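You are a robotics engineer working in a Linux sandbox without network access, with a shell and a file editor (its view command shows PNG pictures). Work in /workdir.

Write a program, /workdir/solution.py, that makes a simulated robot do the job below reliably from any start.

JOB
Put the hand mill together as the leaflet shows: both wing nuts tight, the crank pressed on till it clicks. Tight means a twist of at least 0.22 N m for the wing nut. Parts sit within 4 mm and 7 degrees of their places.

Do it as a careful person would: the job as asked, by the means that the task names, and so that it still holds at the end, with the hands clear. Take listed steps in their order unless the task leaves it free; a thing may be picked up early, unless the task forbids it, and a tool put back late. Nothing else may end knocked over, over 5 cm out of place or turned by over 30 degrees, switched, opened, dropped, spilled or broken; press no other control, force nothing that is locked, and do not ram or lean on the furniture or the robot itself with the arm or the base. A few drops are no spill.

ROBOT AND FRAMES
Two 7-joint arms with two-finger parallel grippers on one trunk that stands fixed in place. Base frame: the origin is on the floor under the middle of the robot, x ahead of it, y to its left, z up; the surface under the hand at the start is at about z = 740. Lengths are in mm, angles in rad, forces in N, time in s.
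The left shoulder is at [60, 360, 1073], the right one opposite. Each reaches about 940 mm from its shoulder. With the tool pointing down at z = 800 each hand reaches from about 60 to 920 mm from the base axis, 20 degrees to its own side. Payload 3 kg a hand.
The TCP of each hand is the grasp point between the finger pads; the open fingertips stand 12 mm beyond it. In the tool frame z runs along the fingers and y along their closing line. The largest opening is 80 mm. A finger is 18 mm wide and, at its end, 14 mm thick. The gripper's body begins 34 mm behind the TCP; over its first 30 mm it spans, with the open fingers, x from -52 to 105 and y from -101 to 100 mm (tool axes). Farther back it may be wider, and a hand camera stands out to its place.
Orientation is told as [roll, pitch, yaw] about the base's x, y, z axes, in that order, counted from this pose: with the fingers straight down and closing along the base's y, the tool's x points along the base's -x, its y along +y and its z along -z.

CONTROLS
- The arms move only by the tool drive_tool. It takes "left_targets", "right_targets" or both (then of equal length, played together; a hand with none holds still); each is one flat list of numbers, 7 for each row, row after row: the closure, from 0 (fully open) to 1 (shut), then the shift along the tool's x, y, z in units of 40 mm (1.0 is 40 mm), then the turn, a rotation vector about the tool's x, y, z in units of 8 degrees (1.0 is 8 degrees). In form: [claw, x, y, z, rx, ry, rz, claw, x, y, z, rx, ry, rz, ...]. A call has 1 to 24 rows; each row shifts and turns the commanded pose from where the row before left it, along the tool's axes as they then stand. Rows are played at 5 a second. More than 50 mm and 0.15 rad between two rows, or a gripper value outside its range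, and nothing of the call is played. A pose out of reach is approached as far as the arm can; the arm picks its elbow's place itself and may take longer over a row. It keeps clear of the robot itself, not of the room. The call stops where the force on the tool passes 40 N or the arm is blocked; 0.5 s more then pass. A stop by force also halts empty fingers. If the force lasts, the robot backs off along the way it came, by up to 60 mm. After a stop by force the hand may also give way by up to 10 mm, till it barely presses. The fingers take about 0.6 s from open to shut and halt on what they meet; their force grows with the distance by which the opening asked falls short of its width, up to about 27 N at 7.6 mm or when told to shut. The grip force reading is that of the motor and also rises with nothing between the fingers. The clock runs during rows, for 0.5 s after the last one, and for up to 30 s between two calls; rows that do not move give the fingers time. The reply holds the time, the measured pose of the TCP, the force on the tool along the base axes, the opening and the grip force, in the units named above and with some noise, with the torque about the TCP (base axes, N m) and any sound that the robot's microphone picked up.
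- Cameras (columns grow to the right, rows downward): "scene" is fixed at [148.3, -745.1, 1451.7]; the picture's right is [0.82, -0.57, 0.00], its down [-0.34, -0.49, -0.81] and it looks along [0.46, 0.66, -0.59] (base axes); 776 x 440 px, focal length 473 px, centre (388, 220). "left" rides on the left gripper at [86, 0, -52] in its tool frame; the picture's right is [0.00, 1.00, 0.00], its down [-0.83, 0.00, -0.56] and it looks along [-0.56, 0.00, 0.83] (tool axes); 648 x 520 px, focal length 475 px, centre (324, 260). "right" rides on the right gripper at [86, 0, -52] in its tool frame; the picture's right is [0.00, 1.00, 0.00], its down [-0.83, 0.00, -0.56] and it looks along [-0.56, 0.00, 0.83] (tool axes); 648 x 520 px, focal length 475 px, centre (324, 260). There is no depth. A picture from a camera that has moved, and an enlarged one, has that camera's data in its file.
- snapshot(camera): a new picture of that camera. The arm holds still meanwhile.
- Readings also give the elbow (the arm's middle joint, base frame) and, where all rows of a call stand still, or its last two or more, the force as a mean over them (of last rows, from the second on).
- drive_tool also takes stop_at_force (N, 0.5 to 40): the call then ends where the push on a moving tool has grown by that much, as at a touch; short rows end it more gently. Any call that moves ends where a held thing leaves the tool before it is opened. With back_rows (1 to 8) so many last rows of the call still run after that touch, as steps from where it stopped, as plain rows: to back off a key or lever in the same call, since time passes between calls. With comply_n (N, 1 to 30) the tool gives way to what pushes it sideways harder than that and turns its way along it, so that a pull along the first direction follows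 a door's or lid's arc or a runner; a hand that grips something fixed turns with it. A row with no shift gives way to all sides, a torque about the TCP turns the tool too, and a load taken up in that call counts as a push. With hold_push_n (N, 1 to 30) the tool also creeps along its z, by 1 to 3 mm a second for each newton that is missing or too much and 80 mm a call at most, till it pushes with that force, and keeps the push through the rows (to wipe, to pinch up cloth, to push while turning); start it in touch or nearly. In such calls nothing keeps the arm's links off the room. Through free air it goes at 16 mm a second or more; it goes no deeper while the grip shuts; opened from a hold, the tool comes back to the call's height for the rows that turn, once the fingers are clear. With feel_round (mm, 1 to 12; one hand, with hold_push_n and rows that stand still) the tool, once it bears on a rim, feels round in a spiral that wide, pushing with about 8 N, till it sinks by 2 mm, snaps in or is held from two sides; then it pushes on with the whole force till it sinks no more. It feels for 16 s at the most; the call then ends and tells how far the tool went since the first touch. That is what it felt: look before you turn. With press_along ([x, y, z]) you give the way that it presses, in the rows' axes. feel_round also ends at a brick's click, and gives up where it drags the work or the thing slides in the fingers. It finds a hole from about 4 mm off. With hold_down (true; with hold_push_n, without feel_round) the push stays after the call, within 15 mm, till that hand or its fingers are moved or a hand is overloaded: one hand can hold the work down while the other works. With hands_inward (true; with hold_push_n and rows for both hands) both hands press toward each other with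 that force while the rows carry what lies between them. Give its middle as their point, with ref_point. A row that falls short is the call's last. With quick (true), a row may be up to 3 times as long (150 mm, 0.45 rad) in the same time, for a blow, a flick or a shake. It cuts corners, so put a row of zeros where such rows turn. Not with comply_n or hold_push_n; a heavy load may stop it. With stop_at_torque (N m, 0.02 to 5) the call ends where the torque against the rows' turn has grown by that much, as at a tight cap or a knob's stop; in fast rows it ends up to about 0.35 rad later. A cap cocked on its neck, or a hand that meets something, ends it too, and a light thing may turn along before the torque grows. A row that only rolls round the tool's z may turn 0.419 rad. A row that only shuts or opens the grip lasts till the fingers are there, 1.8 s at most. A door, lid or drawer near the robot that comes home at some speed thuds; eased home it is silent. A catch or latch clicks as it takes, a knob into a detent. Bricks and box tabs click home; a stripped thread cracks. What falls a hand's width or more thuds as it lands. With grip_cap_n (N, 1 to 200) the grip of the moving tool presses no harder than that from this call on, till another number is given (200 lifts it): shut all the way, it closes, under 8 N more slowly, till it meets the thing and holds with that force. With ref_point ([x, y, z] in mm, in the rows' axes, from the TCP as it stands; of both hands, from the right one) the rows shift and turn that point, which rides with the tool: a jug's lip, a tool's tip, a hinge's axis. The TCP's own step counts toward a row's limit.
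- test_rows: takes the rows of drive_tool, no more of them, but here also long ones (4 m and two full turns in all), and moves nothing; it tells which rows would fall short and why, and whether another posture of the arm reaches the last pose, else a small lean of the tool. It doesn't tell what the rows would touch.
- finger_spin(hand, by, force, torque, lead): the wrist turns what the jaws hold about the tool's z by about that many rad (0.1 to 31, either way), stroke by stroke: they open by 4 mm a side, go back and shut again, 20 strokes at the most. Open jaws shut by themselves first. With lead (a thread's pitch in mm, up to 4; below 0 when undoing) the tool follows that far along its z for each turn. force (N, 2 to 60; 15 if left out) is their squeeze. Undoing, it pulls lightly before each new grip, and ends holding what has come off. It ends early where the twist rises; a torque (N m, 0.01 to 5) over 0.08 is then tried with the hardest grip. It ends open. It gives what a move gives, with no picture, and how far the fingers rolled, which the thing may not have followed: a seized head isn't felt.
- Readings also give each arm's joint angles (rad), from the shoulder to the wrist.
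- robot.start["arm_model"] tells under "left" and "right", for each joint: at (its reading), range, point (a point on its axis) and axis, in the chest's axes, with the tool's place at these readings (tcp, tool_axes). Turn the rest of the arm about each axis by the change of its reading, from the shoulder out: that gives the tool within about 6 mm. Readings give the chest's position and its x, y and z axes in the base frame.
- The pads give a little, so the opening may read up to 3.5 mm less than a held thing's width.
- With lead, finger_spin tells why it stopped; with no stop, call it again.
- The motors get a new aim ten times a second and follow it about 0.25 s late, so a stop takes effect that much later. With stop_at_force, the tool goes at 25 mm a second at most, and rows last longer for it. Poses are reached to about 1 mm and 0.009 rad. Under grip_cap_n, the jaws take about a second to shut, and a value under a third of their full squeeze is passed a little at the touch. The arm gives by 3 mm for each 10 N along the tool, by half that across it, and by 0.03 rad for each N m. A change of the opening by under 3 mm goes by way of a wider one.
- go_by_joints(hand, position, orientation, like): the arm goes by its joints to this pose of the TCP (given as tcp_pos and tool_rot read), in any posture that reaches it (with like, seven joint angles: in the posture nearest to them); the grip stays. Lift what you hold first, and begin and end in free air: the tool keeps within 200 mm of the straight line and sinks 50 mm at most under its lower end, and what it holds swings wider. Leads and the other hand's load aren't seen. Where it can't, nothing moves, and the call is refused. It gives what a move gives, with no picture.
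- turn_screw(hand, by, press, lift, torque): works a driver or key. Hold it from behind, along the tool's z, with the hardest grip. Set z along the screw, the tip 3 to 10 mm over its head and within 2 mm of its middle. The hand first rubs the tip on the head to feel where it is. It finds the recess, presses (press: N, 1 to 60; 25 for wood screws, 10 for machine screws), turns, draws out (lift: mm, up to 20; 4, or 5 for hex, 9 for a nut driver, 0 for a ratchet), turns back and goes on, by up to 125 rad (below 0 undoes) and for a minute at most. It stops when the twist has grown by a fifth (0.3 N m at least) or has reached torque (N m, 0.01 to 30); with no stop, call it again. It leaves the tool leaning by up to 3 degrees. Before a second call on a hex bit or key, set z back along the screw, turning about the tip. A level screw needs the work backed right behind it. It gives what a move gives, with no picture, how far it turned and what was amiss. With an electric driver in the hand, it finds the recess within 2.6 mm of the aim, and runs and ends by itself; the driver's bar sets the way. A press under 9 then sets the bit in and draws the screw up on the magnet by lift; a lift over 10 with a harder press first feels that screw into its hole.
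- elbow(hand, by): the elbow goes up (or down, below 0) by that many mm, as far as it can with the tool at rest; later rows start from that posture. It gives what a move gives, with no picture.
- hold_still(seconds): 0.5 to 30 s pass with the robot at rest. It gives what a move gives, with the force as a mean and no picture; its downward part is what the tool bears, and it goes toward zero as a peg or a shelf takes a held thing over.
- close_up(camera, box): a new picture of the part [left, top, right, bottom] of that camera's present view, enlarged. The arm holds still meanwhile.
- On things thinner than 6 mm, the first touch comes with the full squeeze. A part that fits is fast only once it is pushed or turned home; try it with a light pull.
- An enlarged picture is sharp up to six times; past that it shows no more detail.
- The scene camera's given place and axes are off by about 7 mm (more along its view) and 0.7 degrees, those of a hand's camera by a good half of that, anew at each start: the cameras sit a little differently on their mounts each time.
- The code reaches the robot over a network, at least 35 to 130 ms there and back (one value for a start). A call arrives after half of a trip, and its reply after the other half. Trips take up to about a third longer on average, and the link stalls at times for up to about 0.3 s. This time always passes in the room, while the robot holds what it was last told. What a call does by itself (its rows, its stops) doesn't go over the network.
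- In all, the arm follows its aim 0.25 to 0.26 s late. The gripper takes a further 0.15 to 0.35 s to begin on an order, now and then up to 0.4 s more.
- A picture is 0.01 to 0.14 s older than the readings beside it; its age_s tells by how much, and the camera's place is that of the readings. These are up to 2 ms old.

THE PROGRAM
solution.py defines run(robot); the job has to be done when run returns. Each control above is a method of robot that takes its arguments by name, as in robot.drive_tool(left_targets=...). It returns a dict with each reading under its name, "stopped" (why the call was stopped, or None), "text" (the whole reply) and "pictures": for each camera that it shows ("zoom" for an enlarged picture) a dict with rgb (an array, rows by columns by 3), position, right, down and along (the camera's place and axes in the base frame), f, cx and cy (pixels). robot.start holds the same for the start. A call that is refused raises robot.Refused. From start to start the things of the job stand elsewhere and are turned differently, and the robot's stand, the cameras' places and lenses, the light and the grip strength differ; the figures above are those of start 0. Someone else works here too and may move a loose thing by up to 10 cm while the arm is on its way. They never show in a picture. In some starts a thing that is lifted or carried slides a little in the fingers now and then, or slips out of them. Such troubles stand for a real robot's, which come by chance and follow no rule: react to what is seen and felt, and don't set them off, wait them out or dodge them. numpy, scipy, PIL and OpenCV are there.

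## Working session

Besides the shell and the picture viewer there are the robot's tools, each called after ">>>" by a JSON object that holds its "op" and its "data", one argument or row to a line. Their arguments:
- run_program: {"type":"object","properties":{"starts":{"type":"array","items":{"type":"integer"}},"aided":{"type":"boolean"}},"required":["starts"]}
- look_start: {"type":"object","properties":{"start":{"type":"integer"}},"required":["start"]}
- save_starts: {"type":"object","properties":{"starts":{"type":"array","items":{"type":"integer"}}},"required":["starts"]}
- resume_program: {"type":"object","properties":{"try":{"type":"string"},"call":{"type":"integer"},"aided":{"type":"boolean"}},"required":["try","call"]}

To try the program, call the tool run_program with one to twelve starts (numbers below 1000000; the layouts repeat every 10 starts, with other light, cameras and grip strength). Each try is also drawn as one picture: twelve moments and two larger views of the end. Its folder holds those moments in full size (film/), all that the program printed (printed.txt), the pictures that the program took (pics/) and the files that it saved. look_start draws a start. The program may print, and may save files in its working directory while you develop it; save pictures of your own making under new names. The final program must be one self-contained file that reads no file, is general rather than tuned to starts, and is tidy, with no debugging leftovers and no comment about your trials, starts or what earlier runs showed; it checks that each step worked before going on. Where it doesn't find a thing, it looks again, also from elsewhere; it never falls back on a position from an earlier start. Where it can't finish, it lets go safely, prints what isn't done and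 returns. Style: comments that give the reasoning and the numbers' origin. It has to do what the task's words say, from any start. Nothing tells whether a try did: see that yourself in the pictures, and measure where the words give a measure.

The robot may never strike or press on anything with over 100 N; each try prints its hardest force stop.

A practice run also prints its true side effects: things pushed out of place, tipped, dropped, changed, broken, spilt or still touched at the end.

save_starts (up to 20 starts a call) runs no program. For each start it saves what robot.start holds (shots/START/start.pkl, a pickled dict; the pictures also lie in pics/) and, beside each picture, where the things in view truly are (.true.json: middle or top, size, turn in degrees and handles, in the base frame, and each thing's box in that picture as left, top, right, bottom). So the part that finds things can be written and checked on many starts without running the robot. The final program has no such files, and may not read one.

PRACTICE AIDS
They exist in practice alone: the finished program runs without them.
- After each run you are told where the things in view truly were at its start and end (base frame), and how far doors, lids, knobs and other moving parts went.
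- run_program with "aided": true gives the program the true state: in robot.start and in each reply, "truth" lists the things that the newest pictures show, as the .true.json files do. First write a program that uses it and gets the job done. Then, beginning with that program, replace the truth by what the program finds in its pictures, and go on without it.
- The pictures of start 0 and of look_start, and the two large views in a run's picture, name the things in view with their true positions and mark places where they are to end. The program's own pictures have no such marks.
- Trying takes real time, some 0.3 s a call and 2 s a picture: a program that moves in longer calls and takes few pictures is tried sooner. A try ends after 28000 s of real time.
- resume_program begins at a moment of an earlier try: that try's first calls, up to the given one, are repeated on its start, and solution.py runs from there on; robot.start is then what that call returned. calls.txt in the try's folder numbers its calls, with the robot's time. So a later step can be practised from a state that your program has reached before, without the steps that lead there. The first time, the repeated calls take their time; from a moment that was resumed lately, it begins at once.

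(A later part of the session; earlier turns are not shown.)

```bash
cd /workdir && cat src/27_grips.py src/30_arm.py
```

```text
class Grip:
    """The tool's pose in a part's frame, with the opening to come with and the width to be met.
    The part is mounted turned by roll about its axis; with no roll the grip only serves to move it."""

    def __init__(self, place, along, camera, opening, width, cost=0.0, roll=0.0):
        self.pose = pose(place, axes_from(along, camera))
        self.opening, self.width, self.cost, self.roll = opening, width, cost, roll


def leaning(angle, towards=-Y, down=-Z):
    return np.cos(angle) * down + np.sin(angle) * towards


ANY_TURN = np.arange(24) * np.pi / 12
HALF_TURN = (0, np.pi)


class Part(Thing):
    """A loose part.  Along its axis, counted from its home, it meets the mill at entry and is
    brought on to release (a stop up to leeway short of that will do), where the jaws open to let_go.
    twins are the turns about its axis that make no difference to it.  push is where its back is
    pushed home from there: (y, z, opening).  watch is the other hand's view: (target, heading, dip, reach)."""
    side, twins, push = "left", HALF_TURN, None
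    turns = (0,)  # about its axis, to be tried when it is looked for on the mill
    watch = vec(0, 55, 0), np.pi / 2, 0.65, 350
    force = 5  # ends the sliding on; a good fit takes 1 to 2 N

    def __init__(self, name, shape, home, grips, *rests):
        super().__init__(name, shape, *rests)
        self.home, self.grips = home, grips
        self.on_mill = self.done = False
        self.last_seen = self.taken_from = None

    def lost(self):
        self.last_seen, self.pose, self.on_mill = self.middle, None, False


class Auger(Part):
    twins, entry, release, leeway, let_go, push, force = ANY_TURN, 132, 30, 12, 50, (166, 0, 0), 8

    def __init__(self):
        # Held at its last flight, so that most of it is in the housing when the fingers get there.
        grips = [Grip((0, 118, 0), leaning(lean), Y, 60, 36, abs(lean - 0.35)) for lean in (0.2, 0.35, 0.5)]
        grips += [Grip((0, 90, 1), leaning(lean), side * Y, 55, 35, 1, None)
                  for lean in (-0.5, 0, 0.5) for side in (-1, 1)]
        super().__init__("auger", auger_shape(), pose((0, -132, 0)), grips, resting(18))


def in_rack(height):
    return resting(height, turn(-Z * 0.5), 1.0)


class EaredPlate(Part):
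    twins, entry, release, leeway, let_go, push = (0,), 59.5, 23, 14, 14, (3.5, 0, 44)

    def __init__(self):
        # Pinched high on its face, over its middle as far as the arm's stretch to the rack allows.
        grips = [Grip((x, 0, z), leaning(lean, X), -X, 35, 7, -x / 10)
                 for x, z, lean in ((-10, 33, 0.7), (-18, 29, 0.85), (-27, 22, 0.9))]
        super().__init__("eared plate", eared_shape(), pose((0, 3.5, 0)), grips, in_rack(47.4))


class HubbedPlate(Part):
    twins, entry, release, leeway, let_go, push = (0,), 27, 16.5, 2.5, 12, (28, 11, 0)

    def __init__(self):
        grips = [Grip((x, 3.5, z), leaning(lean, X), -X, 25, 7, -x / 10)
                 for x, z, lean in ((-12, 34, 0.7), (-20, 30, 0.85), (-28, 24, 0.9))]
        super().__init__("hubbed plate", hubbed_shape(), pose((0, 7, 0)), grips, in_rack(46.4))


class Bridge(Part):
    # The far boss has a long lever on the fingers, hence the low force.
    entry, release, leeway, let_go, push, force = 52.5, 8, 20, 27, (42, 0, 0), 4

    def __init__(self):
        # By a boss: behind the bar there is no room for a finger on the mill.
        grips = [Grip((side * STUD_X, 17, 5), leaning(lean), Y, 40, 19, lean + 0.2 * side)
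                 for side in (-1, 1) for lean in (0.17, 0.35, 0.5)]
        grips += [Grip((side * STUD_X, 19, 6), leaning(lean), way * Y, 36, 19, 1, None)
                  for side in (-1, 1) for way in (-1, 1) for lean in (-0.5, 0, 0.5)]
        grips += [Grip((x, 34.5, 6), leaning(lean, X), way * X, 30, 7, 1, None)
                  for x in (-30, 30) for way in (-1, 1) for lean in (-0.5, 0, 0.5)]
        super().__init__("bridge", bridge_shape(), pose((0, 7, 0)), grips, resting(10))


class WingNut(Part):
    # It slides on till the thread begins, 6 mm from its seat; the thread's pitch is 1 mm.
    entry, release, leeway, let_go, force = 14.5, 3.5, 4.5, 48, 4
    thread, turns = 6.0, ANY_TURN[:12:2]

    def __init__(self, side):
        # By the hub, with the wings between the fingers.  The leaning grips get it out from under the mill.
        grips = [Grip((0, 14, 0), -Y, Z, 30, 14)]
        for lean, skew in itertools.product((-0.5, 0, 0.45, 0.8), wrap(ANY_TURN[:12], np.pi)):
            across = turn(Y * skew) @ Z
            grips.append(Grip((0, 14, 0), leaning(lean, across, -Y), across, 30 + 18 * abs(np.sin(skew)), 14,
                              1 + abs(lean) + abs(np.sin(2 * skew)), None))
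        super().__init__("wing nut", nut_shape(), pose((side * STUD_X, 45, 0)), grips, resting(0, UPRIGHT, np.pi))
        self.watch = vec(side * STUD_X, 60, 0), np.pi / 2, 0.8, 330


class Crank(Part):
    # Its catch takes at 5 to 10 N.
    side, twins, entry, release, leeway, let_go, force = "right", (0,), 18, -6, 12, 40, 14
    watch = vec(20, -140, 0), -0.84, 0.84, 380
    turns = ANY_TURN

    def __init__(self):
        # By the handle, whichever side is up.  The lean keeps the hand off the crank's arm when that hangs down.
        grips = [Grip((95, 58, 4 * up), leaning(0.42, down=-up * Z), Y, 45, 23.5, 0, roll)
                 for up, roll in ((1, 0), (-1, np.pi))]
        grips += [Grip((x, 10.5, 3 * up), leaning(lean, X, -up * Z), way * X, 35, 9, 1, None)
                  for x in (45, 65) for up in (-1, 1) for way in (-1, 1) for lean in (-0.4, 0, 0.4)]
        super().__init__("crank", crank_shape(), pose((0, -114, 0), turn(Z * np.pi)), grips,
                         resting(12.7), resting(12.7, turn(Y * np.pi)))


class Hopper(Part):
    side, twins, entry, release, leeway, let_go = "right", ANY_TURN, 25.5, 0, 8, 20
    watch = vec(0, NECK_Y, 60), -0.97, 0.65, 330

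    def __init__(self):
        # Its mouth is wider than the jaws, so it is pinched at the rim.
        grips = [Grip((0, 88, 52), -Y, -way * X, 20, 3.2, 0.2 * (way < 0)) for way in (1, -1)]
        super().__init__("hopper", hopper_shape(), pose((0, NECK_Y, 26.5), UPRIGHT), grips, resting(0, UPRIGHT, 0.1))

# ----------------------------------------------------------------------------
# The arms.
# ----------------------------------------------------------------------------
EMPTY = 1.5  # jaws shut on nothing read under this; the thinnest grip, on the hopper's rim, reads 3


class Setback(Exception):
    """A step did not work out; it may be tried again."""


def swing_and_twist(axes, middle):
    """Splits tool axes into a lean away from straight down and a yaw within pi of middle."""
    lean = np.cross(-Z, axes[:, 2])
    lean = unit(lean) * np.arctan2(norm(lean), -axes[2, 2])
    flat = turn(-lean) @ axes @ FINGERS_DOWN
    return lean, middle + wrap(np.arctan2(flat[1, 0], flat[0, 0]) - middle)


def hand_axes(lean, yaw):
    return turn(lean) @ turn(Z * yaw) @ FINGERS_DOWN


class Arm:
    def __init__(self, robot, side, readings):
        self.robot, self.side, self.readings = robot, side, readings
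        self.sign = 1 if side == "left" else -1
        self.easy_yaw = -1.1 * self.sign  # the last joint's range reaches 2.6 rad to both sides of it
        self.camera = Camera(readings["pictures"][side])
        self.closure = 1 - min(self.opening, 80) / 80
        self.held = self.grip = self.hold = None  # a part, the grip on it, its pose in the tool frame
        self.heard = ""

    def reading(self, name):
        return np.array(self.readings[f"{self.side}_{name}"], float)

    @property
    def tool(self):
        axes = Rotation.from_euler("xyz", self.reading("tool_rot")).as_matrix() @ FINGERS_DOWN
        return pose(self.reading("tcp_pos"), axes)

    @property
    def opening(self):
        return float(self.reading("opening"))

    def carrying(self, T):
        """The tool's pose that has the held part at T."""
        return T @ inverse(self.hold)

    def numbers(self, poses):
        steps = [inverse(a) @ b for a, b in zip(poses, poses[1:])]
        return [float(n) for step in steps
                for n in (self.closure, *step[:3, 3] / 40, *turn_vector(step[:3, :3]) / np.radians(8))]

    def follow(self, poses, **options):
        """Plays one row for each pose; False if it was stopped on the way."""
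        numbers = self.numbers([self.tool, *poses])
        for first in range(0, len(numbers), 24 * 7):
            reply = self.robot.drive_tool(**{f"{self.side}_targets": numbers[first:first + 24 * 7]}, **options)
            self.readings.update(reply)
            self.heard += " ".join(re.findall("heard: .*", reply["text"]))
            if self.held:
                self.held.pose = self.tool @ self.hold
                if self.opening < EMPTY:
                    part, self.held = self.held, None
                    part.lost()
                    raise Setback(f"the {part.name} slipped out of the fingers")
            if reply["stopped"]:
                return False
        return True

    def path(self, goals, step):
        """Poses along straight lines through the goals.  Lean and yaw are blended each by itself:
        the shortest turn between two poses can lead through the wrist's stretched position."""
        poses = []
        for start, goal in zip([self.tool, *goals], goals):
            (lean0, yaw0), (lean1, yaw1) = (swing_and_twist(T[:3, :3], self.easy_yaw) for T in (start, goal))
            if abs(wrap(yaw1 - yaw0)) < 0.6:
                yaw1 = yaw0 + wrap(yaw1 - yaw0)
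            way = goal[:3, 3] - start[:3, 3]
            if not norm(way) < 2000:
                raise Setback("a goal lies far beyond the arm's reach")
            count = int(np.ceil(max(norm(way) / step, np.hypot(norm(lean1 - lean0), yaw1 - yaw0) / 0.11) - 1e-6))
            poses += [pose(start[:3, 3] + s * way, hand_axes(lean0 + s * (lean1 - lean0), yaw0 + s * (yaw1 - yaw0)))
                      for s in np.arange(1, count + 1) / max(count, 1)]
        return poses

    def reaches(self, poses):
        some = poses[::-int(np.ceil(len(poses) / 24))][::-1]
        reply = self.robot.test_rows(**{f"{self.side}_targets": self.numbers([self.tool, *some])})
        return "every row is in reach" in reply["text"]

    def move(self, *goals, step=15, **options):
        return self.follow(self.path(goals, step), **options)

    def settle(self, goal, near=0.4):
        """The arm lands about 1 mm and 0.005 rad off its aim, so the rest is made up by the reading."""
        for _ in range(5):
            error = inverse(self.tool) @ goal
            shift, twist = error[:3, 3], turn_vector(error[:3, :3])
            better = self.tool @ nudge(np.r_[0.8 * shift, 0.7 * twist * (norm(twist) > 0.004)])
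            if (norm(shift) < near and norm(twist) < 0.006) or not self.move(better, step=5, stop_at_force=6):
                break

    def jaws(self, opening, **options):
        self.closure = 1 - opening / 80
        self.follow([self.tool], **options)

    def force(self):
        """The force on the tool, as a mean over three rows at rest."""
        self.follow([self.tool] * 3)
        return self.reading("force")

    def twist(self, axis):
        """The torque on the tool about an axis; one reading is noisy by 0.025 N m."""
        torques = [self.reading("torque") @ axis]
        for _ in range(3):
            self.follow([self.tool])
            torques.append(self.reading("torque") @ axis)
        return float(np.mean(torques))
```

```bash
cd /workdir && cat src/40_vision.py src/50_room.py
```

```text
# ----------------------------------------------------------------------------
# Seeing: things are found by their silhouettes in colour, then measured by their edges.
# ----------------------------------------------------------------------------
CAMERA = pose((86, 0, -52), axes_from((-0.5614, 0, 0.8276), Y))  # a hand's camera in its tool frame
CAMERA_DIP = 0.975  # of its view below the level, when the fingers point down


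class Camera:
    """What is learnt about a hand's camera: how it really sits, and the table's colour in it."""

    def __init__(self, picture):
        self.f, self.size = picture["f"], vec(*picture["rgb"].shape[1::-1])
        self.mount = np.eye(4)
        self.table_colour = None

    def box_round(self, tool, point, radius):
        """The part of the picture that shows a ball round a point, for an enlargement."""
        q = apply(inverse(tool @ CAMERA @ self.mount), point)
        half = self.size / 2 * np.clip(2 * radius * self.f / q[2] / self.size[1], 1 / 6, 1)
        middle = np.clip(q[:2] / q[2] * self.f + self.size / 2, half, self.size - half)
        return [int(n) for n in (*middle - half, *middle + half)]


def viewpoint(target, heading, dip, reach):
    """The tool's pose whose camera looks at target from reach mm away."""
    axes = turn(Z * heading) @ turn(Y * (dip - CAMERA_DIP)) @ FINGERS_DOWN
    return pose(target - axes @ (CAMERA[:3, 3] + reach * CAMERA[:3, 2]), axes)


def ramp(value, low, high):
    return np.clip((value - low) / (high - low), 0, 1)


class View:
    def __init__(self, picture, camera, blinds):
        axes = np.column_stack([picture[name] for name in ("right", "down", "along")])
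        self.given = squared_up(pose(picture["position"], axes))
        self.camera, self.blinds = camera, blinds  # blinds: the hands, which hide things
        self.jitter = np.eye(4)  # the arm's reading is off by a few tenths of a mm in each posture
        self.f, self.centre = picture["f"], vec(picture["cx"], picture["cy"]) - 0.5
        # In logarithms a shadow or a colour cast is a mere offset.
        self.log = cv2.GaussianBlur(np.log(np.asarray(picture["rgb"], np.float32) + 10), (0, 0), 0.8)
        self.size = vec(*self.log.shape[1::-1])

    @property
    def pose(self):
        return self.given @ self.camera.mount @ self.jitter

    def project(self, points):
        q = apply(inverse(self.pose), points)
        return q[..., :2] / np.maximum(q[..., 2:], 1) * self.f + self.centre

    def on_level(self, pixels, z):
        T = self.pose
        pixels = np.asarray(pixels, float)
        rays = np.concatenate([(pixels - self.centre) / self.f, np.ones_like(pixels[..., :1])], -1) @ T[:3, :3].T
        return T[:3, 3] + rays * (z - T[2, 3]) / np.minimum(rays[..., 2:], -1e-6)

    def inside(self, pixels, border=0):
        return np.all((pixels >= border) & (pixels <= self.size - 1 - border), -1)

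    def lumps(self, thing):
        return [(colour, self.project(apply(thing.pose, corners))) for colour, corners in thing.shape.lumps]

    def covered(self, things, grow=5):
        """The pixels on these things or on a hand."""
        mask = np.zeros(self.log.shape[:2], np.uint8)
        for thing in [*things, *self.blinds]:
            for (_, corners), (_, pixels) in zip(thing.shape.lumps, self.lumps(thing)):
                if apply(inverse(self.pose) @ thing.pose, corners)[:, 2].min() > 10:
                    fill(mask, pixels)
        return cv2.dilate(mask, np.ones((grow, grow), np.uint8)) > 0

    def colours(self):
        """For each colour a map from 0 to 1.  The table is the yardstick: against it steel and
        paper are 0.3 to 0.5 less warm, the bridge 0.8 redder, brass 0.6 and light wood 0.15 yellower."""
        red, green, blue = np.moveaxis(self.log, 2, 0)
        tones = np.dstack([red - green, green - blue, (red + green + blue) / 3])
        if self.camera.table_colour is None:
            ahead = self.on_level(np.dstack(np.indices(red.shape)[::-1]), TABLE_GUESS)
            self.camera.table_colour = np.median(tones[in_work_area(ahead) & ~self.covered([])], 0)
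        warm, yellow, light = np.moveaxis(tones - self.camera.table_colour, 2, 0)
        plain = ramp(warm, 0.4, 0.25)
        return {"grey": ramp(-warm - yellow, 0.08, 0.2), "red": 1 - plain,
                "brass": ramp(yellow, 0.22, 0.36) * plain,
                "wood": ramp(yellow + 0.15 * light, 0.07, 0.16) * plain}

    def edge_points(self, thing, others):
        """The thing's edges that are in sight: places, pixels, normals in the picture."""
        eye = self.pose[:3, 3]
        spacing = max(thing.shape.size / 70, 3 * norm(thing.middle - eye) / self.f)
        places, tangents, outs = thing.shape.outline(apply(inverse(thing.pose), eye), spacing)
        # Lifted a little off their own surface, so that it does not hide them.
        lifted, tangents = apply(thing.pose, places + 0.25 * outs), tangents @ thing.pose[:3, :3].T
        places = apply(thing.pose, places)
        pixels = self.project(places)
        seen = self.inside(pixels, 5)
        for other in [thing, *others, *self.blinds]:
            back = inverse(other.pose)
            seen[seen] = ~other.shape.hides(apply(back, lifted[seen]), apply(back, eye))
        along = unit(self.project(places + 0.01 * tangents) - pixels)
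        return places[seen], pixels[seen], along[seen] @ [[0, -1], [1, 0]]

    def steps(self, pixels, normals, reach):
        """The four strongest colour steps along each normal: offsets in pixels, and weights."""
        offsets = np.arange(-reach - 2, reach + 3, dtype=np.float32)
        profile = 0
        for aside in (-3, -1.5, 0, 1.5, 3):
            where = (pixels + aside * normals @ [[0, 1], [-1, 0]])[:, None] + normals[:, None] * offsets[:, None]
            profile = profile + cv2.remap(self.log, where.astype(np.float32), None, cv2.INTER_LINEAR,
                                          borderMode=cv2.BORDER_REPLICATE) / 5
        slope = (profile[:, 2:] - profile[:, :-2]) / 2
        grey = slope.mean(2)
        # A change of hue counts more than one of brightness, which a shadow makes too.
        strength = np.sqrt(grey ** 2 + 6 * ((slope - grey[..., None]) ** 2).sum(2))
        before, here, after = strength[:, :-2], strength[:, 1:-1], strength[:, 2:]
        peak = np.where((here > before) & (here >= after), here, 0)
        fraction = 0.5 * (before - after) / np.minimum(before - 2 * here + after, -1e-9)
        best = np.argsort(-peak, 1)[:, :4]
        peak = np.take_along_axis(peak, best, 1)
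        return (np.take_along_axis(offsets[2:-2] + np.clip(fraction, -0.5, 0.5), best, 1),
                peak ** 2 / (peak ** 2 + 0.035 ** 2))


def fill(mask, pixels):
    cv2.fillConvexPoly(mask, cv2.convexHull(np.round(pixels * 8).astype(np.int32)), 1, shift=3)


# Where things can stand: between the table's near edge and its far one, and within the arms' reach.
TABLE_GUESS = 740


def in_work_area(points):
    return (points[..., 0] > 470) & (points[..., 0] < 1120) & (np.abs(points[..., 1]) < 720)


class Silhouettes:
    """Matches the silhouettes of a shape against the colours of a view, shrunk to a handy size."""

    def __init__(self, view, thing, known, table):
        self.view, self.thing = view, thing
        span = thing.shape.size * view.f / norm(view.on_level(view.centre, table) - view.pose[:3, 3])
        self.scale = min(1.0, 70 / span)
        self.span = span
        free = ~view.covered(known)
        self.pad = int(3 * span * self.scale) + 80
        # +1 on the colour, -1 off it, 0 where something hides the table or the picture ends.
        self.maps = {colour: np.pad(cv2.resize(((2 * view.colours[colour] - 1) * free).astype(np.float32), None,
                                               fx=self.scale, fy=self.scale, interpolation=cv2.INTER_AREA), self.pad)
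                     for colour in {colour for colour, _ in thing.shape.lumps}}

    def match(self, T, reach):
        """Slides the silhouette of pose T by up to reach pixels.  Returns the best score, from 1
        (its colours inside and none of them round it) down, and the pose for it."""
        thing = self.thing.at(T)
        lumps = [(colour, (pixels + 0.5) * self.scale - 0.5 + self.pad) for colour, pixels in self.view.lumps(thing)]
        every = np.vstack([pixels for _, pixels in lumps])
        low, high = np.floor(every.min(0)).astype(int) - 4, np.ceil(every.max(0)).astype(int) + 5
        reach = int(reach * self.scale) + 1
        if low.min() < reach or np.any(high + reach > next(iter(self.maps.values())).shape[::-1]):
            return -1.0, T
        masks = {colour: np.zeros((high - low)[::-1], np.uint8) for colour in self.maps}
        for colour, pixels in lumps:
            fill(masks[colour], pixels - low)
        layers = sum(masks.values())
        scores = 0
        for colour, mask in masks.items():
            inner = (mask > 0) & (layers == 1)
            ring = (cv2.dilate(mask, np.ones((7, 7), np.uint8)) > 0) & (layers == 0)
            kernel = (inner - ring * inner.sum() / max(ring.sum(), 1)) / (2 * max((layers == 1).sum(), 1))
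            window = self.maps[colour][low[1] - reach:high[1] + reach, low[0] - reach:high[0] + reach]
            scores = scores + cv2.matchTemplate(window, kernel.astype(np.float32), cv2.TM_CCORR)
        _, score, _, where = cv2.minMaxLoc(scores)
        middle = thing.middle
        moved = self.view.on_level(self.view.project(middle) + (vec(*where) - reach) / self.scale, middle[2])
        return score, shifted(T, moved - middle)

    def search(self, table):
        """The best poses in each part of the picture that has some of the colour, best first."""
        cell = max(60, 0.6 * self.span)
        found = []
        main = self.maps[self.thing.shape.lumps[0][0]]
        for pixel in itertools.product(*(np.arange(cell / 2, end + cell / 2, cell) for end in self.view.size)):
            (u0, v0), (u1, v1) = (((vec(*pixel) + s * 0.7 * cell) * self.scale + self.pad).astype(int) for s in (-1, 1))
            if (main[v0:v1, u0:u1] > 0).sum() < 0.012 * (self.span * self.scale) ** 2:
                continue
            for rest, period in self.thing.rests:
                middle = apply(rest, self.thing.shape.middle)
                spot = self.view.on_level(pixel, table + middle[2])
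                if in_work_area(spot):
                    tries = [self.match(pose(spot, turn(Z * yaw)) @ shifted(rest, -middle), cell / 2)
                             for yaw in np.arange(0, period, np.pi / 12)]
                    found += sorted(tries, key=lambda pair: -pair[0])[:2]
        found = [self.polish(T) for score, T in sorted(found, key=lambda pair: -pair[0])[:12] if score > 0.2]
        return sorted(found, key=lambda pair: -pair[0])

    def polish(self, T):
        """Tries finer turns at the place where the silhouette was found."""
        middle = apply(T, self.thing.shape.middle)
        return max((self.match(pose(middle, turn(Z * yaw)) @ shifted(T, -middle), 0.15 * self.span)
                    for yaw in np.linspace(-0.2, 0.2, 9)), key=lambda pair: pair[0])


class Loose:
    """A thing whose pose is to be fitted: it may shift and turn along the axes of frame, by about slack."""

    def __init__(self, thing, frame, slack):
        self.thing, self.frame, self.slack = thing, frame, slack


HELD_STILL = [1e-3] * 3 + [1e-5] * 3
JITTER = [0.3] * 3 + [0.0007] * 3
MOUNT = [4] * 3 + [0.01] * 3  # the cameras' given places are off by this much


def fit(views, loose, scales, others=(), cameras=()):
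    """Moves the loose things, and the mounts of these cameras, till their edges lie on the colour
    steps in the views.  Each edge point is drawn to the steps within about scale mm, and the
    scale is narrowed round by round.  Returns for each thing the share of its edges that was met."""
    slack = np.concatenate([item.slack for item in loose] + [JITTER] * len(views) + [MOUNT] * len(cameras))
    total = np.zeros(len(slack))
    things = [item.thing for item in loose]
    for view in views:
        view.jitter = np.eye(4)
    for scale in scales:
        rows, offsets, weights, owners, widths = [], [], [], [], []
        for (v, view), (t, item) in itertools.product(enumerate(views), enumerate(loose)):
            places, pixels, normals = view.edge_points(item.thing, [o for o in (*things, *others) if o is not item.thing])
            if len(places) < 4:
                continue
            q = apply(inverse(view.pose), places)
            pixel_mm = q[:, 2] / view.f
            width = np.maximum(scale, 0.6 * pixel_mm)
            offset, weight = view.steps(pixels, normals, int(3 * np.median(width / pixel_mm)) + 2)
            # How far an edge moves along its normal, in mm at its depth, as its place moves.
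            slope = np.column_stack([normals, -(normals * q[:, :2]).sum(1) / q[:, 2]])
            local = slope @ view.pose[:3, :3].T @ item.frame[:3, :3]
            row = np.zeros((len(places), len(slack) // 6, 6))
            row[:, t] = np.hstack([local, np.cross(apply(inverse(item.frame), places), local)])
            row[:, len(loose) + v] = -np.hstack([slope, np.cross(q, slope)])
            if view.camera in cameras:
                row[:, len(loose) + len(views) + cameras.index(view.camera)] = row[:, len(loose) + v]
            rows.append(row.reshape(len(places), -1))
            offsets.append(offset * pixel_mm[:, None])
            weights.append(weight)
            widths.append(width)
            owners.append(np.full(len(places), t))
        if not rows:
            return [0.0] * len(loose)
        rows, offsets, weights, owners, widths = map(np.concatenate, (rows, offsets, weights, owners, widths))
        change = np.zeros(len(slack))
        for _ in range(8):
            share = weights * np.exp(-0.5 * ((offsets - (rows @ change)[:, None]) / widths[:, None]) ** 2)
            share /= share.sum(1, keepdims=True) + 0.15  # the rest stands for "none of these"
            # Neighbouring points err alike, so each counts less than its own scatter would allow.
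            trust = share / (0.4 + widths[:, None]) ** 2
            change = np.linalg.solve(rows.T @ (rows * trust.sum(1)[:, None]) + np.diag(slack ** -2.0),
                                     rows.T @ (trust * offsets).sum(1) - total / slack ** 2)
        total += change
        changes = iter(nudge(six) for six in change.reshape(-1, 6))
        for item in loose:
            item.thing.pose = squared_up(item.frame @ next(changes) @ inverse(item.frame) @ item.thing.pose)
        for view in views:
            view.jitter = view.jitter @ next(changes)
        for camera in cameras:
            camera.mount = camera.mount @ next(changes)
    return [float(share[owners == t].sum() / max((owners == t).sum(), 20)) for t in range(len(loose))]


# ----------------------------------------------------------------------------
# Keeping clear.
# ----------------------------------------------------------------------------
class Room:
    """The table and the things that a hand, and what it carries, must keep clear of."""

    def __init__(self, things, table):
        self.points = np.vstack([np.zeros((0, 3)), *(apply(thing.pose, thing.shape.skin) for thing in things)])
        self.tree = cKDTree(self.points)
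        self.table = table

    def gap(self, tool, opening):
        boxes = hand_boxes(opening)
        near = apply(inverse(tool), self.points[self.tree.query_ball_point(backed(tool, 110)[:3, 3], 200)])
        beyond = np.maximum(np.maximum(boxes[:, :1] - near, near - boxes[:, 1:]), 0)
        heights = self.heights(tool, opening)
        heights[[0, 2]] += 4  # the pads have to come close to the table for flat things
        return min(np.sqrt((beyond ** 2).sum(2).min(initial=1e4)), heights.min())

    def heights(self, tool, opening):
        return tool[2, 3] - self.table + (hand_boxes(opening) * tool[2, :3]).min(1).sum(1)

    def off_the_table(self, tool, opening):
        """The tool's pose, raised if the hand would come within 1.2 mm of the table."""
        return shifted(tool, Z * max(1.2 - self.heights(tool, opening).min(), 0))

    def gap_of(self, thing, T):
        """The gap between a thing at pose T and the other things."""
        return min(self.tree.query(apply(T, thing.shape.skin), distance_upper_bound=100)[0].min(), 100)

    def gap_of_arm(self, arm, tool):
        gap = self.gap(tool, arm.opening)
        if arm.held:
            T = tool @ arm.hold
            gap = min(gap, self.gap_of(arm.held, T), apply(T, arm.held.shape.skin)[:, 2].min() - self.table + 10)
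        return gap

    def routes(self, arm, goal):
        """Ways to a goal, the best first: out along the fingers, up, across, down and in.
        Coming within 25 mm of something counts as a detour, and touching rules a way out."""
        start = arm.tool
        least = min(6, self.gap_of_arm(arm, start) - 1, self.gap_of_arm(arm, goal) - 1)
        ways = [[goal]]
        for out, into, rise in itertools.product((0, 100), (0, 100), (0, 50, 100, 170, 250)):
            a, b = backed(start, out), backed(goal, into)
            level = max(a[2, 3], b[2, 3]) + rise
            ways.append([a, shifted(a, Z * (level - a[2, 3])), shifted(b, Z * (level - b[2, 3])), b, goal])
        waiting = []
        for length, way in sorted(((sum(map(distance, [start, *way], way)), way) for way in ways), key=first):
            while waiting and waiting[0][0] <= length:
                yield waiting.pop(0)[1]
            poses, cost, gap = [], length, least
            for tool in arm.path(way, 12):
                gap = self.gap_of_arm(arm, tool)
                if gap < least:
                    break
                cost += 0.3 * max(25 - gap, 0) ** 2
                # Near things each step is a row; in free air three of them are, which is 180 mm a second.
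                if gap < 40 or len(poses) < 2 or not fits_a_row(poses[-2], tool):
                    poses.append(tool)
                else:
                    poses[-1] = tool
            if gap >= least:
                waiting = sorted([*waiting, (cost, poses)], key=first)
        yield from (poses for _, poses in waiting)


def first(items):
    return items[0]


def fits_a_row(A, B):
    return distance(A, B) < 37 and turn_between(A, B) < 0.13
```

```bash
cd /workdir && cat src/60_bench.py
```

```text
# ----------------------------------------------------------------------------
# The bench: what is known of the things on it, and how they are found, picked up and put down.
# ----------------------------------------------------------------------------
HOVER = 70  # from this far back the grip's place is in the middle of the hand camera's picture
SEEN = 0.55  # share of its edges that must be met; a thing that is there has 0.65 to 0.9


class Bench:
    def __init__(self, robot):
        self.robot = robot
        readings = dict(robot.start)
        self.arms = {side: Arm(robot, side, readings) for side in ("left", "right")}
        self.table = TABLE_GUESS
        # The mill is screwed down with its studs to the left; the leaflet leans back, facing the robot.
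        self.mill = Thing("mill", mill_shape(), resting(AXIS_HEIGHT, turn(-Z * 0.4), 0.8))
        self.leaflet = Thing("leaflet", leaflet_shape(), resting(0, turn(-Z * 0.6), 1.2))
        self.block = Thing("block", Shape("wood").box((-35, -35, 0), (35, 35, 20)), resting(0, period=np.pi / 2))
        self.rack = Thing("rack", Shape("wood").box((-53, -18, -47), (56, 84, -25)))  # in the eared plate's frame
        self.parts = [Auger(), EaredPlate(), HubbedPlate(), Bridge(), WingNut(-1), WingNut(1), Crank(), Hopper()]

    def other(self, arm):
        return self.arms["right" if arm.side == "left" else "left"]

    def known(self, *but):
        things = self.mill, self.leaflet, self.block, self.rack, *self.parts
        return [thing for thing in things if thing.pose is not None and thing not in but]

    def hand(self, arm, fingers_only=False):
        return Thing("hand", hand_shape(arm.opening, fingers_only)).at(arm.tool)

    def room(self, arm, *but):
        return Room([*self.known(arm.held, *but), self.hand(self.other(arm))], self.table)

    def home(self, part, offset=0.0, roll=0.0):
        """A part's place on the mill, or a place that far out along its axis."""
        return rolled(self.mill.pose @ part.home @ pose(Y * offset), roll)

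    # -- Moving ---------------------------------------------------------------
    def try_travel(self, arm, goal, then=()):
        """Goes to the goal if a clear way to it, and the poses after it, are in reach."""
        room = self.room(arm)
        if room.gap_of_arm(arm, goal) > 2:
            for poses in itertools.islice(room.routes(arm, goal), 3):
                if arm.reaches([*poses, *then] or [goal]):
                    if not arm.follow(poses):
                        raise Setback(f"the {arm.side} arm was stopped on its way")
                    return True
        return False

    def travel(self, arm, goal):
        if not self.try_travel(arm, goal):
            self.park(self.other(arm))
            self.park(arm)
            if not self.try_travel(arm, goal):
                raise Setback(f"the {arm.side} arm has no clear way")

    def park(self, arm):
        """High over its own side of the table, in the middle of its reach."""
        return self.try_travel(arm, pose((560, 520 * arm.sign, self.table + 340), FINGERS_DOWN))

    # -- Looking --------------------------------------------------------------
    def view(self, arm, picture):
        return View(picture, arm.camera, [self.hand(arm, fingers_only=True), self.hand(self.other(arm))])

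    def look(self, arm, point=None, radius=None):
        """A new view, enlarged round a point if one is given."""
        if point is None:
            return self.view(arm, self.robot.snapshot(camera=arm.side)["pictures"][arm.side])
        reply = self.robot.close_up(camera=arm.side, box=arm.camera.box_round(arm.tool, point, radius))
        return self.view(arm, reply["pictures"]["zoom"])

    def looks(self, arm, viewpoints):
        """The views from those of the viewpoints that the arm can get to."""
        for tool in viewpoints:
            if self.try_travel(arm, tool):
                yield self.look(arm)

    def overviews(self, arm, near=None):
        """Viewpoints from four sides of a place, and then over the whole table, nearest first."""
        if near is not None:
            for heading, dip in ((0, 1.15), (-1.5, 0.85), (1.2, 0.85), (-2.8, 1.0)):
                yield viewpoint(vec(*near[:2], self.table), heading * arm.sign, dip, 400)
        spots = [vec(x, y * arm.sign, self.table) for x in (640, 860) for y in (-150, 100, 350, 570)]
        near = vec(700, 250 * arm.sign, self.table) if near is None else near
        for spot in sorted(spots, key=lambda spot: norm(spot - near)):
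            yield viewpoint(spot, 0, 1.1, 480)

    def sight(self, view, thing, search=True):
        """Looks for a thing in a view, first where it was, and notes its pose if it is there.
        Silhouette and edges each score about 0.75 on the right thing and under 0.55 on a wrong one."""
        others = self.known(thing)
        silhouettes = Silhouettes(view, thing, self.known(thing, self.rack), self.table)

        def rated(T, slack):
            found = thing.at(T)
            loose = Loose(found, pose(found.middle), [slack, slack, 0.7, 0.02, 0.02, 0.3])
            share, = fit([view], [loose], (4, 2.5, 1.5, 1, 0.6), others)
            return share + silhouettes.match(found.pose, 0)[0], found.pose

        best = (0, None) if thing.pose is None else rated(thing.pose, 2)
        if search and best[0] < 1.3:
            best = max([best, *(rated(T, 20) for _, T in silhouettes.search(self.table)[:4])], key=first)
        self.score = best[0]
        if best[0] > 1.15:
            thing.pose = best[1]
        return best[0] > 1.15

    def find(self, arm, part):
        near = part.last_seen if part.pose is None else part.middle
        for looker in (arm, self.other(arm)):
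            if not looker.held:
                looker.jaws(80)
                if any(self.sight(view, part) for view in self.looks(looker, self.overviews(looker, near))):
                    return
                self.park(looker)
        raise Setback(f"the {part.name} is not to be seen")

    def feel_mills_height(self, arm):
        """Touches the rim of the mill's neck with the fingertips; returns how far it is from where it seemed."""
        def tool(height):
            return self.mill.pose @ pose((-20, NECK_Y, NECK_TOP + 12 + height), hand_axes(ORIGIN, arm.easy_yaw))

        arm.jaws(0)
        self.travel(arm, tool(12))
        arm.settle(tool(8), near=1)
        touched = not arm.move(tool(-8), step=2, stop_at_force=3)
        height = arm.tool[2, 3] - tool(0)[2, 3]
        arm.move(tool(30), step=8)
        arm.jaws(80)
        if not touched:
            raise Setback("the mill is not where it seemed")
        return height

    def find_mill(self, views):
        """Finds the mill, and learns from it how the cameras sit: seen from several sides, it can
        only be in one place.  Its height, which views from above tell least well, is felt."""
        more = (self.looks(arm, self.overviews(arm)) for arm in self.arms.values())
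        if not any(self.sight(view, self.mill) for view in itertools.chain(views, *more)):
            raise Setback("the mill is not to be seen")
        views, middle = [], apply(self.mill.pose, (0, -25, 0))

        def refit(height_slack):
            loose = Loose(self.mill, self.mill.pose, [15, 15, height_slack, 0.002, 0.002, 0.1])
            return fit(views, [loose], (6, 4, 2.5, 1.5, 1, 0.6), cameras=[arm.camera for arm in self.arms.values()])[0]

        for arm in (self.arms["right"], self.arms["left"]):
            self.park(self.other(arm))
            sides = (0.4, 0.5, 270), (-0.7, 0.9, 240), (-1.6, 0.55, 300), (-2.0, 0.75, 240), (-2.8, 0.8, 250)
            for view in self.looks(arm, (viewpoint(middle, heading * arm.sign, *rest) for heading, *rest in sides)):
                views.append(view)
                refit(6)
        self.mill.pose = shifted(self.mill.pose, Z * self.feel_mills_height(arm))
        if len(views) < 6 or refit(0.01) < SEEN:
            raise Setback("the mill could not be measured")
        self.table = self.mill.pose[2, 3] - AXIS_HEIGHT

    def survey(self):
        """Finds everything round the mill; the unmistakable things first, as they hide the others."""
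        auger, eared, hubbed, bridge, *nuts, crank, hopper = self.parts
        for side, wanted in (("right", [self.leaflet, hopper, crank, self.block]),
                             ("left", [hubbed, eared, auger, bridge, *nuts])):
            arm = self.arms[side]
            self.park(self.other(arm))
            spots = [apply(self.mill.pose, (x, y * arm.sign, -AXIS_HEIGHT))
                     for x, y in ((130, 260), (40, 150), (60, 400))]
            viewpoints = [viewpoint(spot, 0, 1.0, 490) for spot in spots]
            if side == "right":
                viewpoints.insert(0, viewpoint(apply(self.mill.pose, (330, -100, -60)), 0, 0.8, 560))
            for view in self.looks(arm, viewpoints):
                wanted = [thing for thing in wanted if not self.sight(view, thing)]
                if not wanted:
                    break
            for part in self.parts:
                if part in wanted:
                    self.find(arm, part)
        self.rack.pose = eared.pose

    def best_fit(self, part, guesses, frame, slack, views):
        """Fits a part from each guess and keeps the best; returns the share of its edges that was met.
        The mill is fitted along, held still: that takes out what is left of the cameras' errors."""
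        fits = []
        for guess in guesses:
            loose = [Loose(part.at(guess), frame, slack), Loose(self.mill.at(self.mill.pose), self.mill.pose, HELD_STILL)]
            share, _ = fit(views, loose, (3, 2, 1.3, 0.8, 0.5, 0.4), self.known(part, self.mill))
            fits.append((share, loose[0].thing.pose))
        share, T = max(fits, key=first)
        if share > SEEN:
            part.pose = T
        return share

    def measure(self, arm, views):
        """Measures how the held part sits in the fingers; False if it cannot be made out.
        It can swing between the pads, and slide down or out by more than one fit makes up."""
        part, slack = arm.held, [3, 1, 3, 0.05, 0.15, 0.05]
        before = part.pose
        share = self.best_fit(part, [before], arm.tool, slack, views)
        if share < 0.78 or distance(part.pose, before) > 3:
            slid = [shifted(before, by * way) for by in (6, 12, 18) for way in (-Z, arm.tool[:3, 2])]
            share = self.best_fit(part, [part.pose, *slid], arm.tool, slack, views)
        arm.hold = inverse(arm.tool) @ part.pose
        return share > SEEN

    # -- Picking up and putting down --------------------------------------------
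    def holds(self, arm, part, room, to_mount):
        """The clear ways to grip a part where it lies, best first, as (grip, the part's pose for it)."""
        ways = []
        for grip, twin in itertools.product(part.grips, part.twins):
            T = rolled(part.pose, twin)
            lean, yaw = swing_and_twist((T @ grip.pose)[:3, :3], arm.easy_yaw)
            if (to_mount and grip.roll is None) or norm(lean) > 1.2:
                continue
            tool = room.off_the_table(T @ grip.pose, grip.opening)
            gap = min(room.gap(backed(tool, by), grip.opening) for by in (0, 25, 50, HOVER))
            if gap > 4 and distance(tool, T @ grip.pose) < 3.5:
                change = turn_between(T, self.home(part, 0, grip.roll or 0))
                awkward = norm(lean) / 2 + change / 2 * to_mount + 3 * max(abs(yaw - arm.easy_yaw) - 2.4, 0)
                ways.append((grip.cost + awkward - min(gap, 20) / 15, grip, T))
        return [way[1:] for way in sorted(ways, key=first)]

    def hover(self, arm, part, to_mount):
        """Brings the open hand over a part and makes sure that it still lies there.  Returns the
        grip, or None if there is no way to grip it."""
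        for _ in range(4):
            if part.pose is None:
                self.find(arm, part)
            for grip, T in self.holds(arm, part, self.room(arm, part), to_mount)[:12]:
                if abs(arm.opening - grip.opening) > 2:
                    arm.jaws(grip.opening)
                if self.try_travel(arm, backed(T @ grip.pose, HOVER), then=[T @ grip.pose]):
                    break
            else:
                return None
            part.pose = T
            if not self.sight(self.look(arm), part, search=False):
                part.lost()
            elif distance(part.pose @ grip.pose, T @ grip.pose) < 8 and turn_between(T, part.pose) < 0.25:
                return grip
        raise Setback(f"the {part.name} keeps being elsewhere")

    def pick(self, arm, part, to_mount):
        """Picks a part up; False if there is no way to grip it."""
        self.put_back(arm)
        grip = self.hover(arm, part, to_mount)
        if not grip:
            return False
        tool = self.room(arm).off_the_table(part.pose @ grip.pose, grip.opening)
        arm.move(backed(tool, HOVER - 10), backed(tool, 35), step=12)
        arm.settle(backed(tool, 35), near=0.7)
        if arm.move(tool, step=5, stop_at_force=5):
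            arm.settle(tool)
        if distance(arm.tool, tool) < 3:
            arm.jaws(0)
            if abs(arm.opening - grip.width) < 2.5 or (not to_mount and arm.opening > EMPTY):
                arm.held, arm.grip, arm.hold = part, grip, inverse(arm.tool) @ part.pose
                part.taken_from = part.pose
                # 25 mm also clears the rack's slots.
                if arm.move(shifted(tool, Z * 25), step=5, stop_at_force=15):
                    return True
                arm.move(tool, step=5, stop_at_force=10)
        self.let_go(arm, grip.opening)
        raise Setback(f"the fingers did not get hold of the {part.name}")

    def let_go(self, arm, opening):
        arm.held = None
        arm.jaws(opening)
        arm.move(backed(arm.tool, 50), step=8)

    def free_places(self, arm, part):
        """Poses for the held part on bare table with a hand's room round them, the nearest first."""
        room, places, start = self.room(arm), [], part.taken_from
        for x, y in itertools.product(range(-40, 161, 40), range(230, 500, 40)):
            spot = apply(self.mill.pose, (x, y * arm.sign - 60, 0)) - apply(start, part.shape.middle)
            T = shifted(start, spot * (1, 1, 0))
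            gap = min(room.gap_of(part, T), room.gap(arm.carrying(T), arm.grip.opening) + 45)
            if gap > 15 and not self.in_cranks_way(part.at(T)):
                places.append((distance(T, start) - 10 * min(gap, 50), T))
        return [T for _, T in sorted(places, key=first)]

    def put_down(self, arm, places):
        """Sets the held part down at the first of these poses that it can be brought to."""
        part = arm.held
        for T in places[:8]:
            if self.try_travel(arm, shifted(arm.carrying(T), Z * 35), then=[arm.carrying(T)]):
                leeway = 6 if self.measure(arm, [self.look(arm)]) else 25
                if arm.move(shifted(arm.carrying(T), Z * 26), step=5, stop_at_force=4):
                    arm.settle(shifted(arm.carrying(T), Z * 26), near=0.6)
                    arm.move(shifted(arm.carrying(T), -Z * 4), step=3, stop_at_force=3)
                if part.pose[2, 3] < T[2, 3] + leeway:
                    self.let_go(arm, arm.grip.opening)
                    part.pose = shifted(T, (part.middle - apply(T, part.shape.middle)) * (1, 1, 0))
                    return
                arm.move(shifted(arm.tool, Z * 25), step=8)
        raise Setback(f"there is no place to put the {part.name} down")

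    def put_back(self, arm):
        if arm.held:
            self.put_down(arm, [arm.held.taken_from, *self.free_places(arm, arm.held)])

    def set_aside(self, part):
        """Moves a part to a free place; if a neighbour keeps the hand from it, that one is moved."""
        own = self.arms[part.side]
        for arm in (own, self.other(own)):
            self.park(self.other(arm))
            if self.pick(arm, part, to_mount=False):
                return self.put_down(arm, self.free_places(arm, part))
            for neighbour in self.known(part):
                if (neighbour in self.parts[3:] and not neighbour.on_mill and distance(neighbour.pose, part.pose) < 250
                        and self.holds(arm, part, self.room(arm, part, neighbour), False)
                        and self.pick(arm, neighbour, to_mount=False)):
                    self.put_down(arm, self.free_places(arm, neighbour))
                    raise Setback(f"the {neighbour.name} lay too close to the {part.name}")
        raise Setback(f"the {part.name} lies where it cannot be gripped")
```

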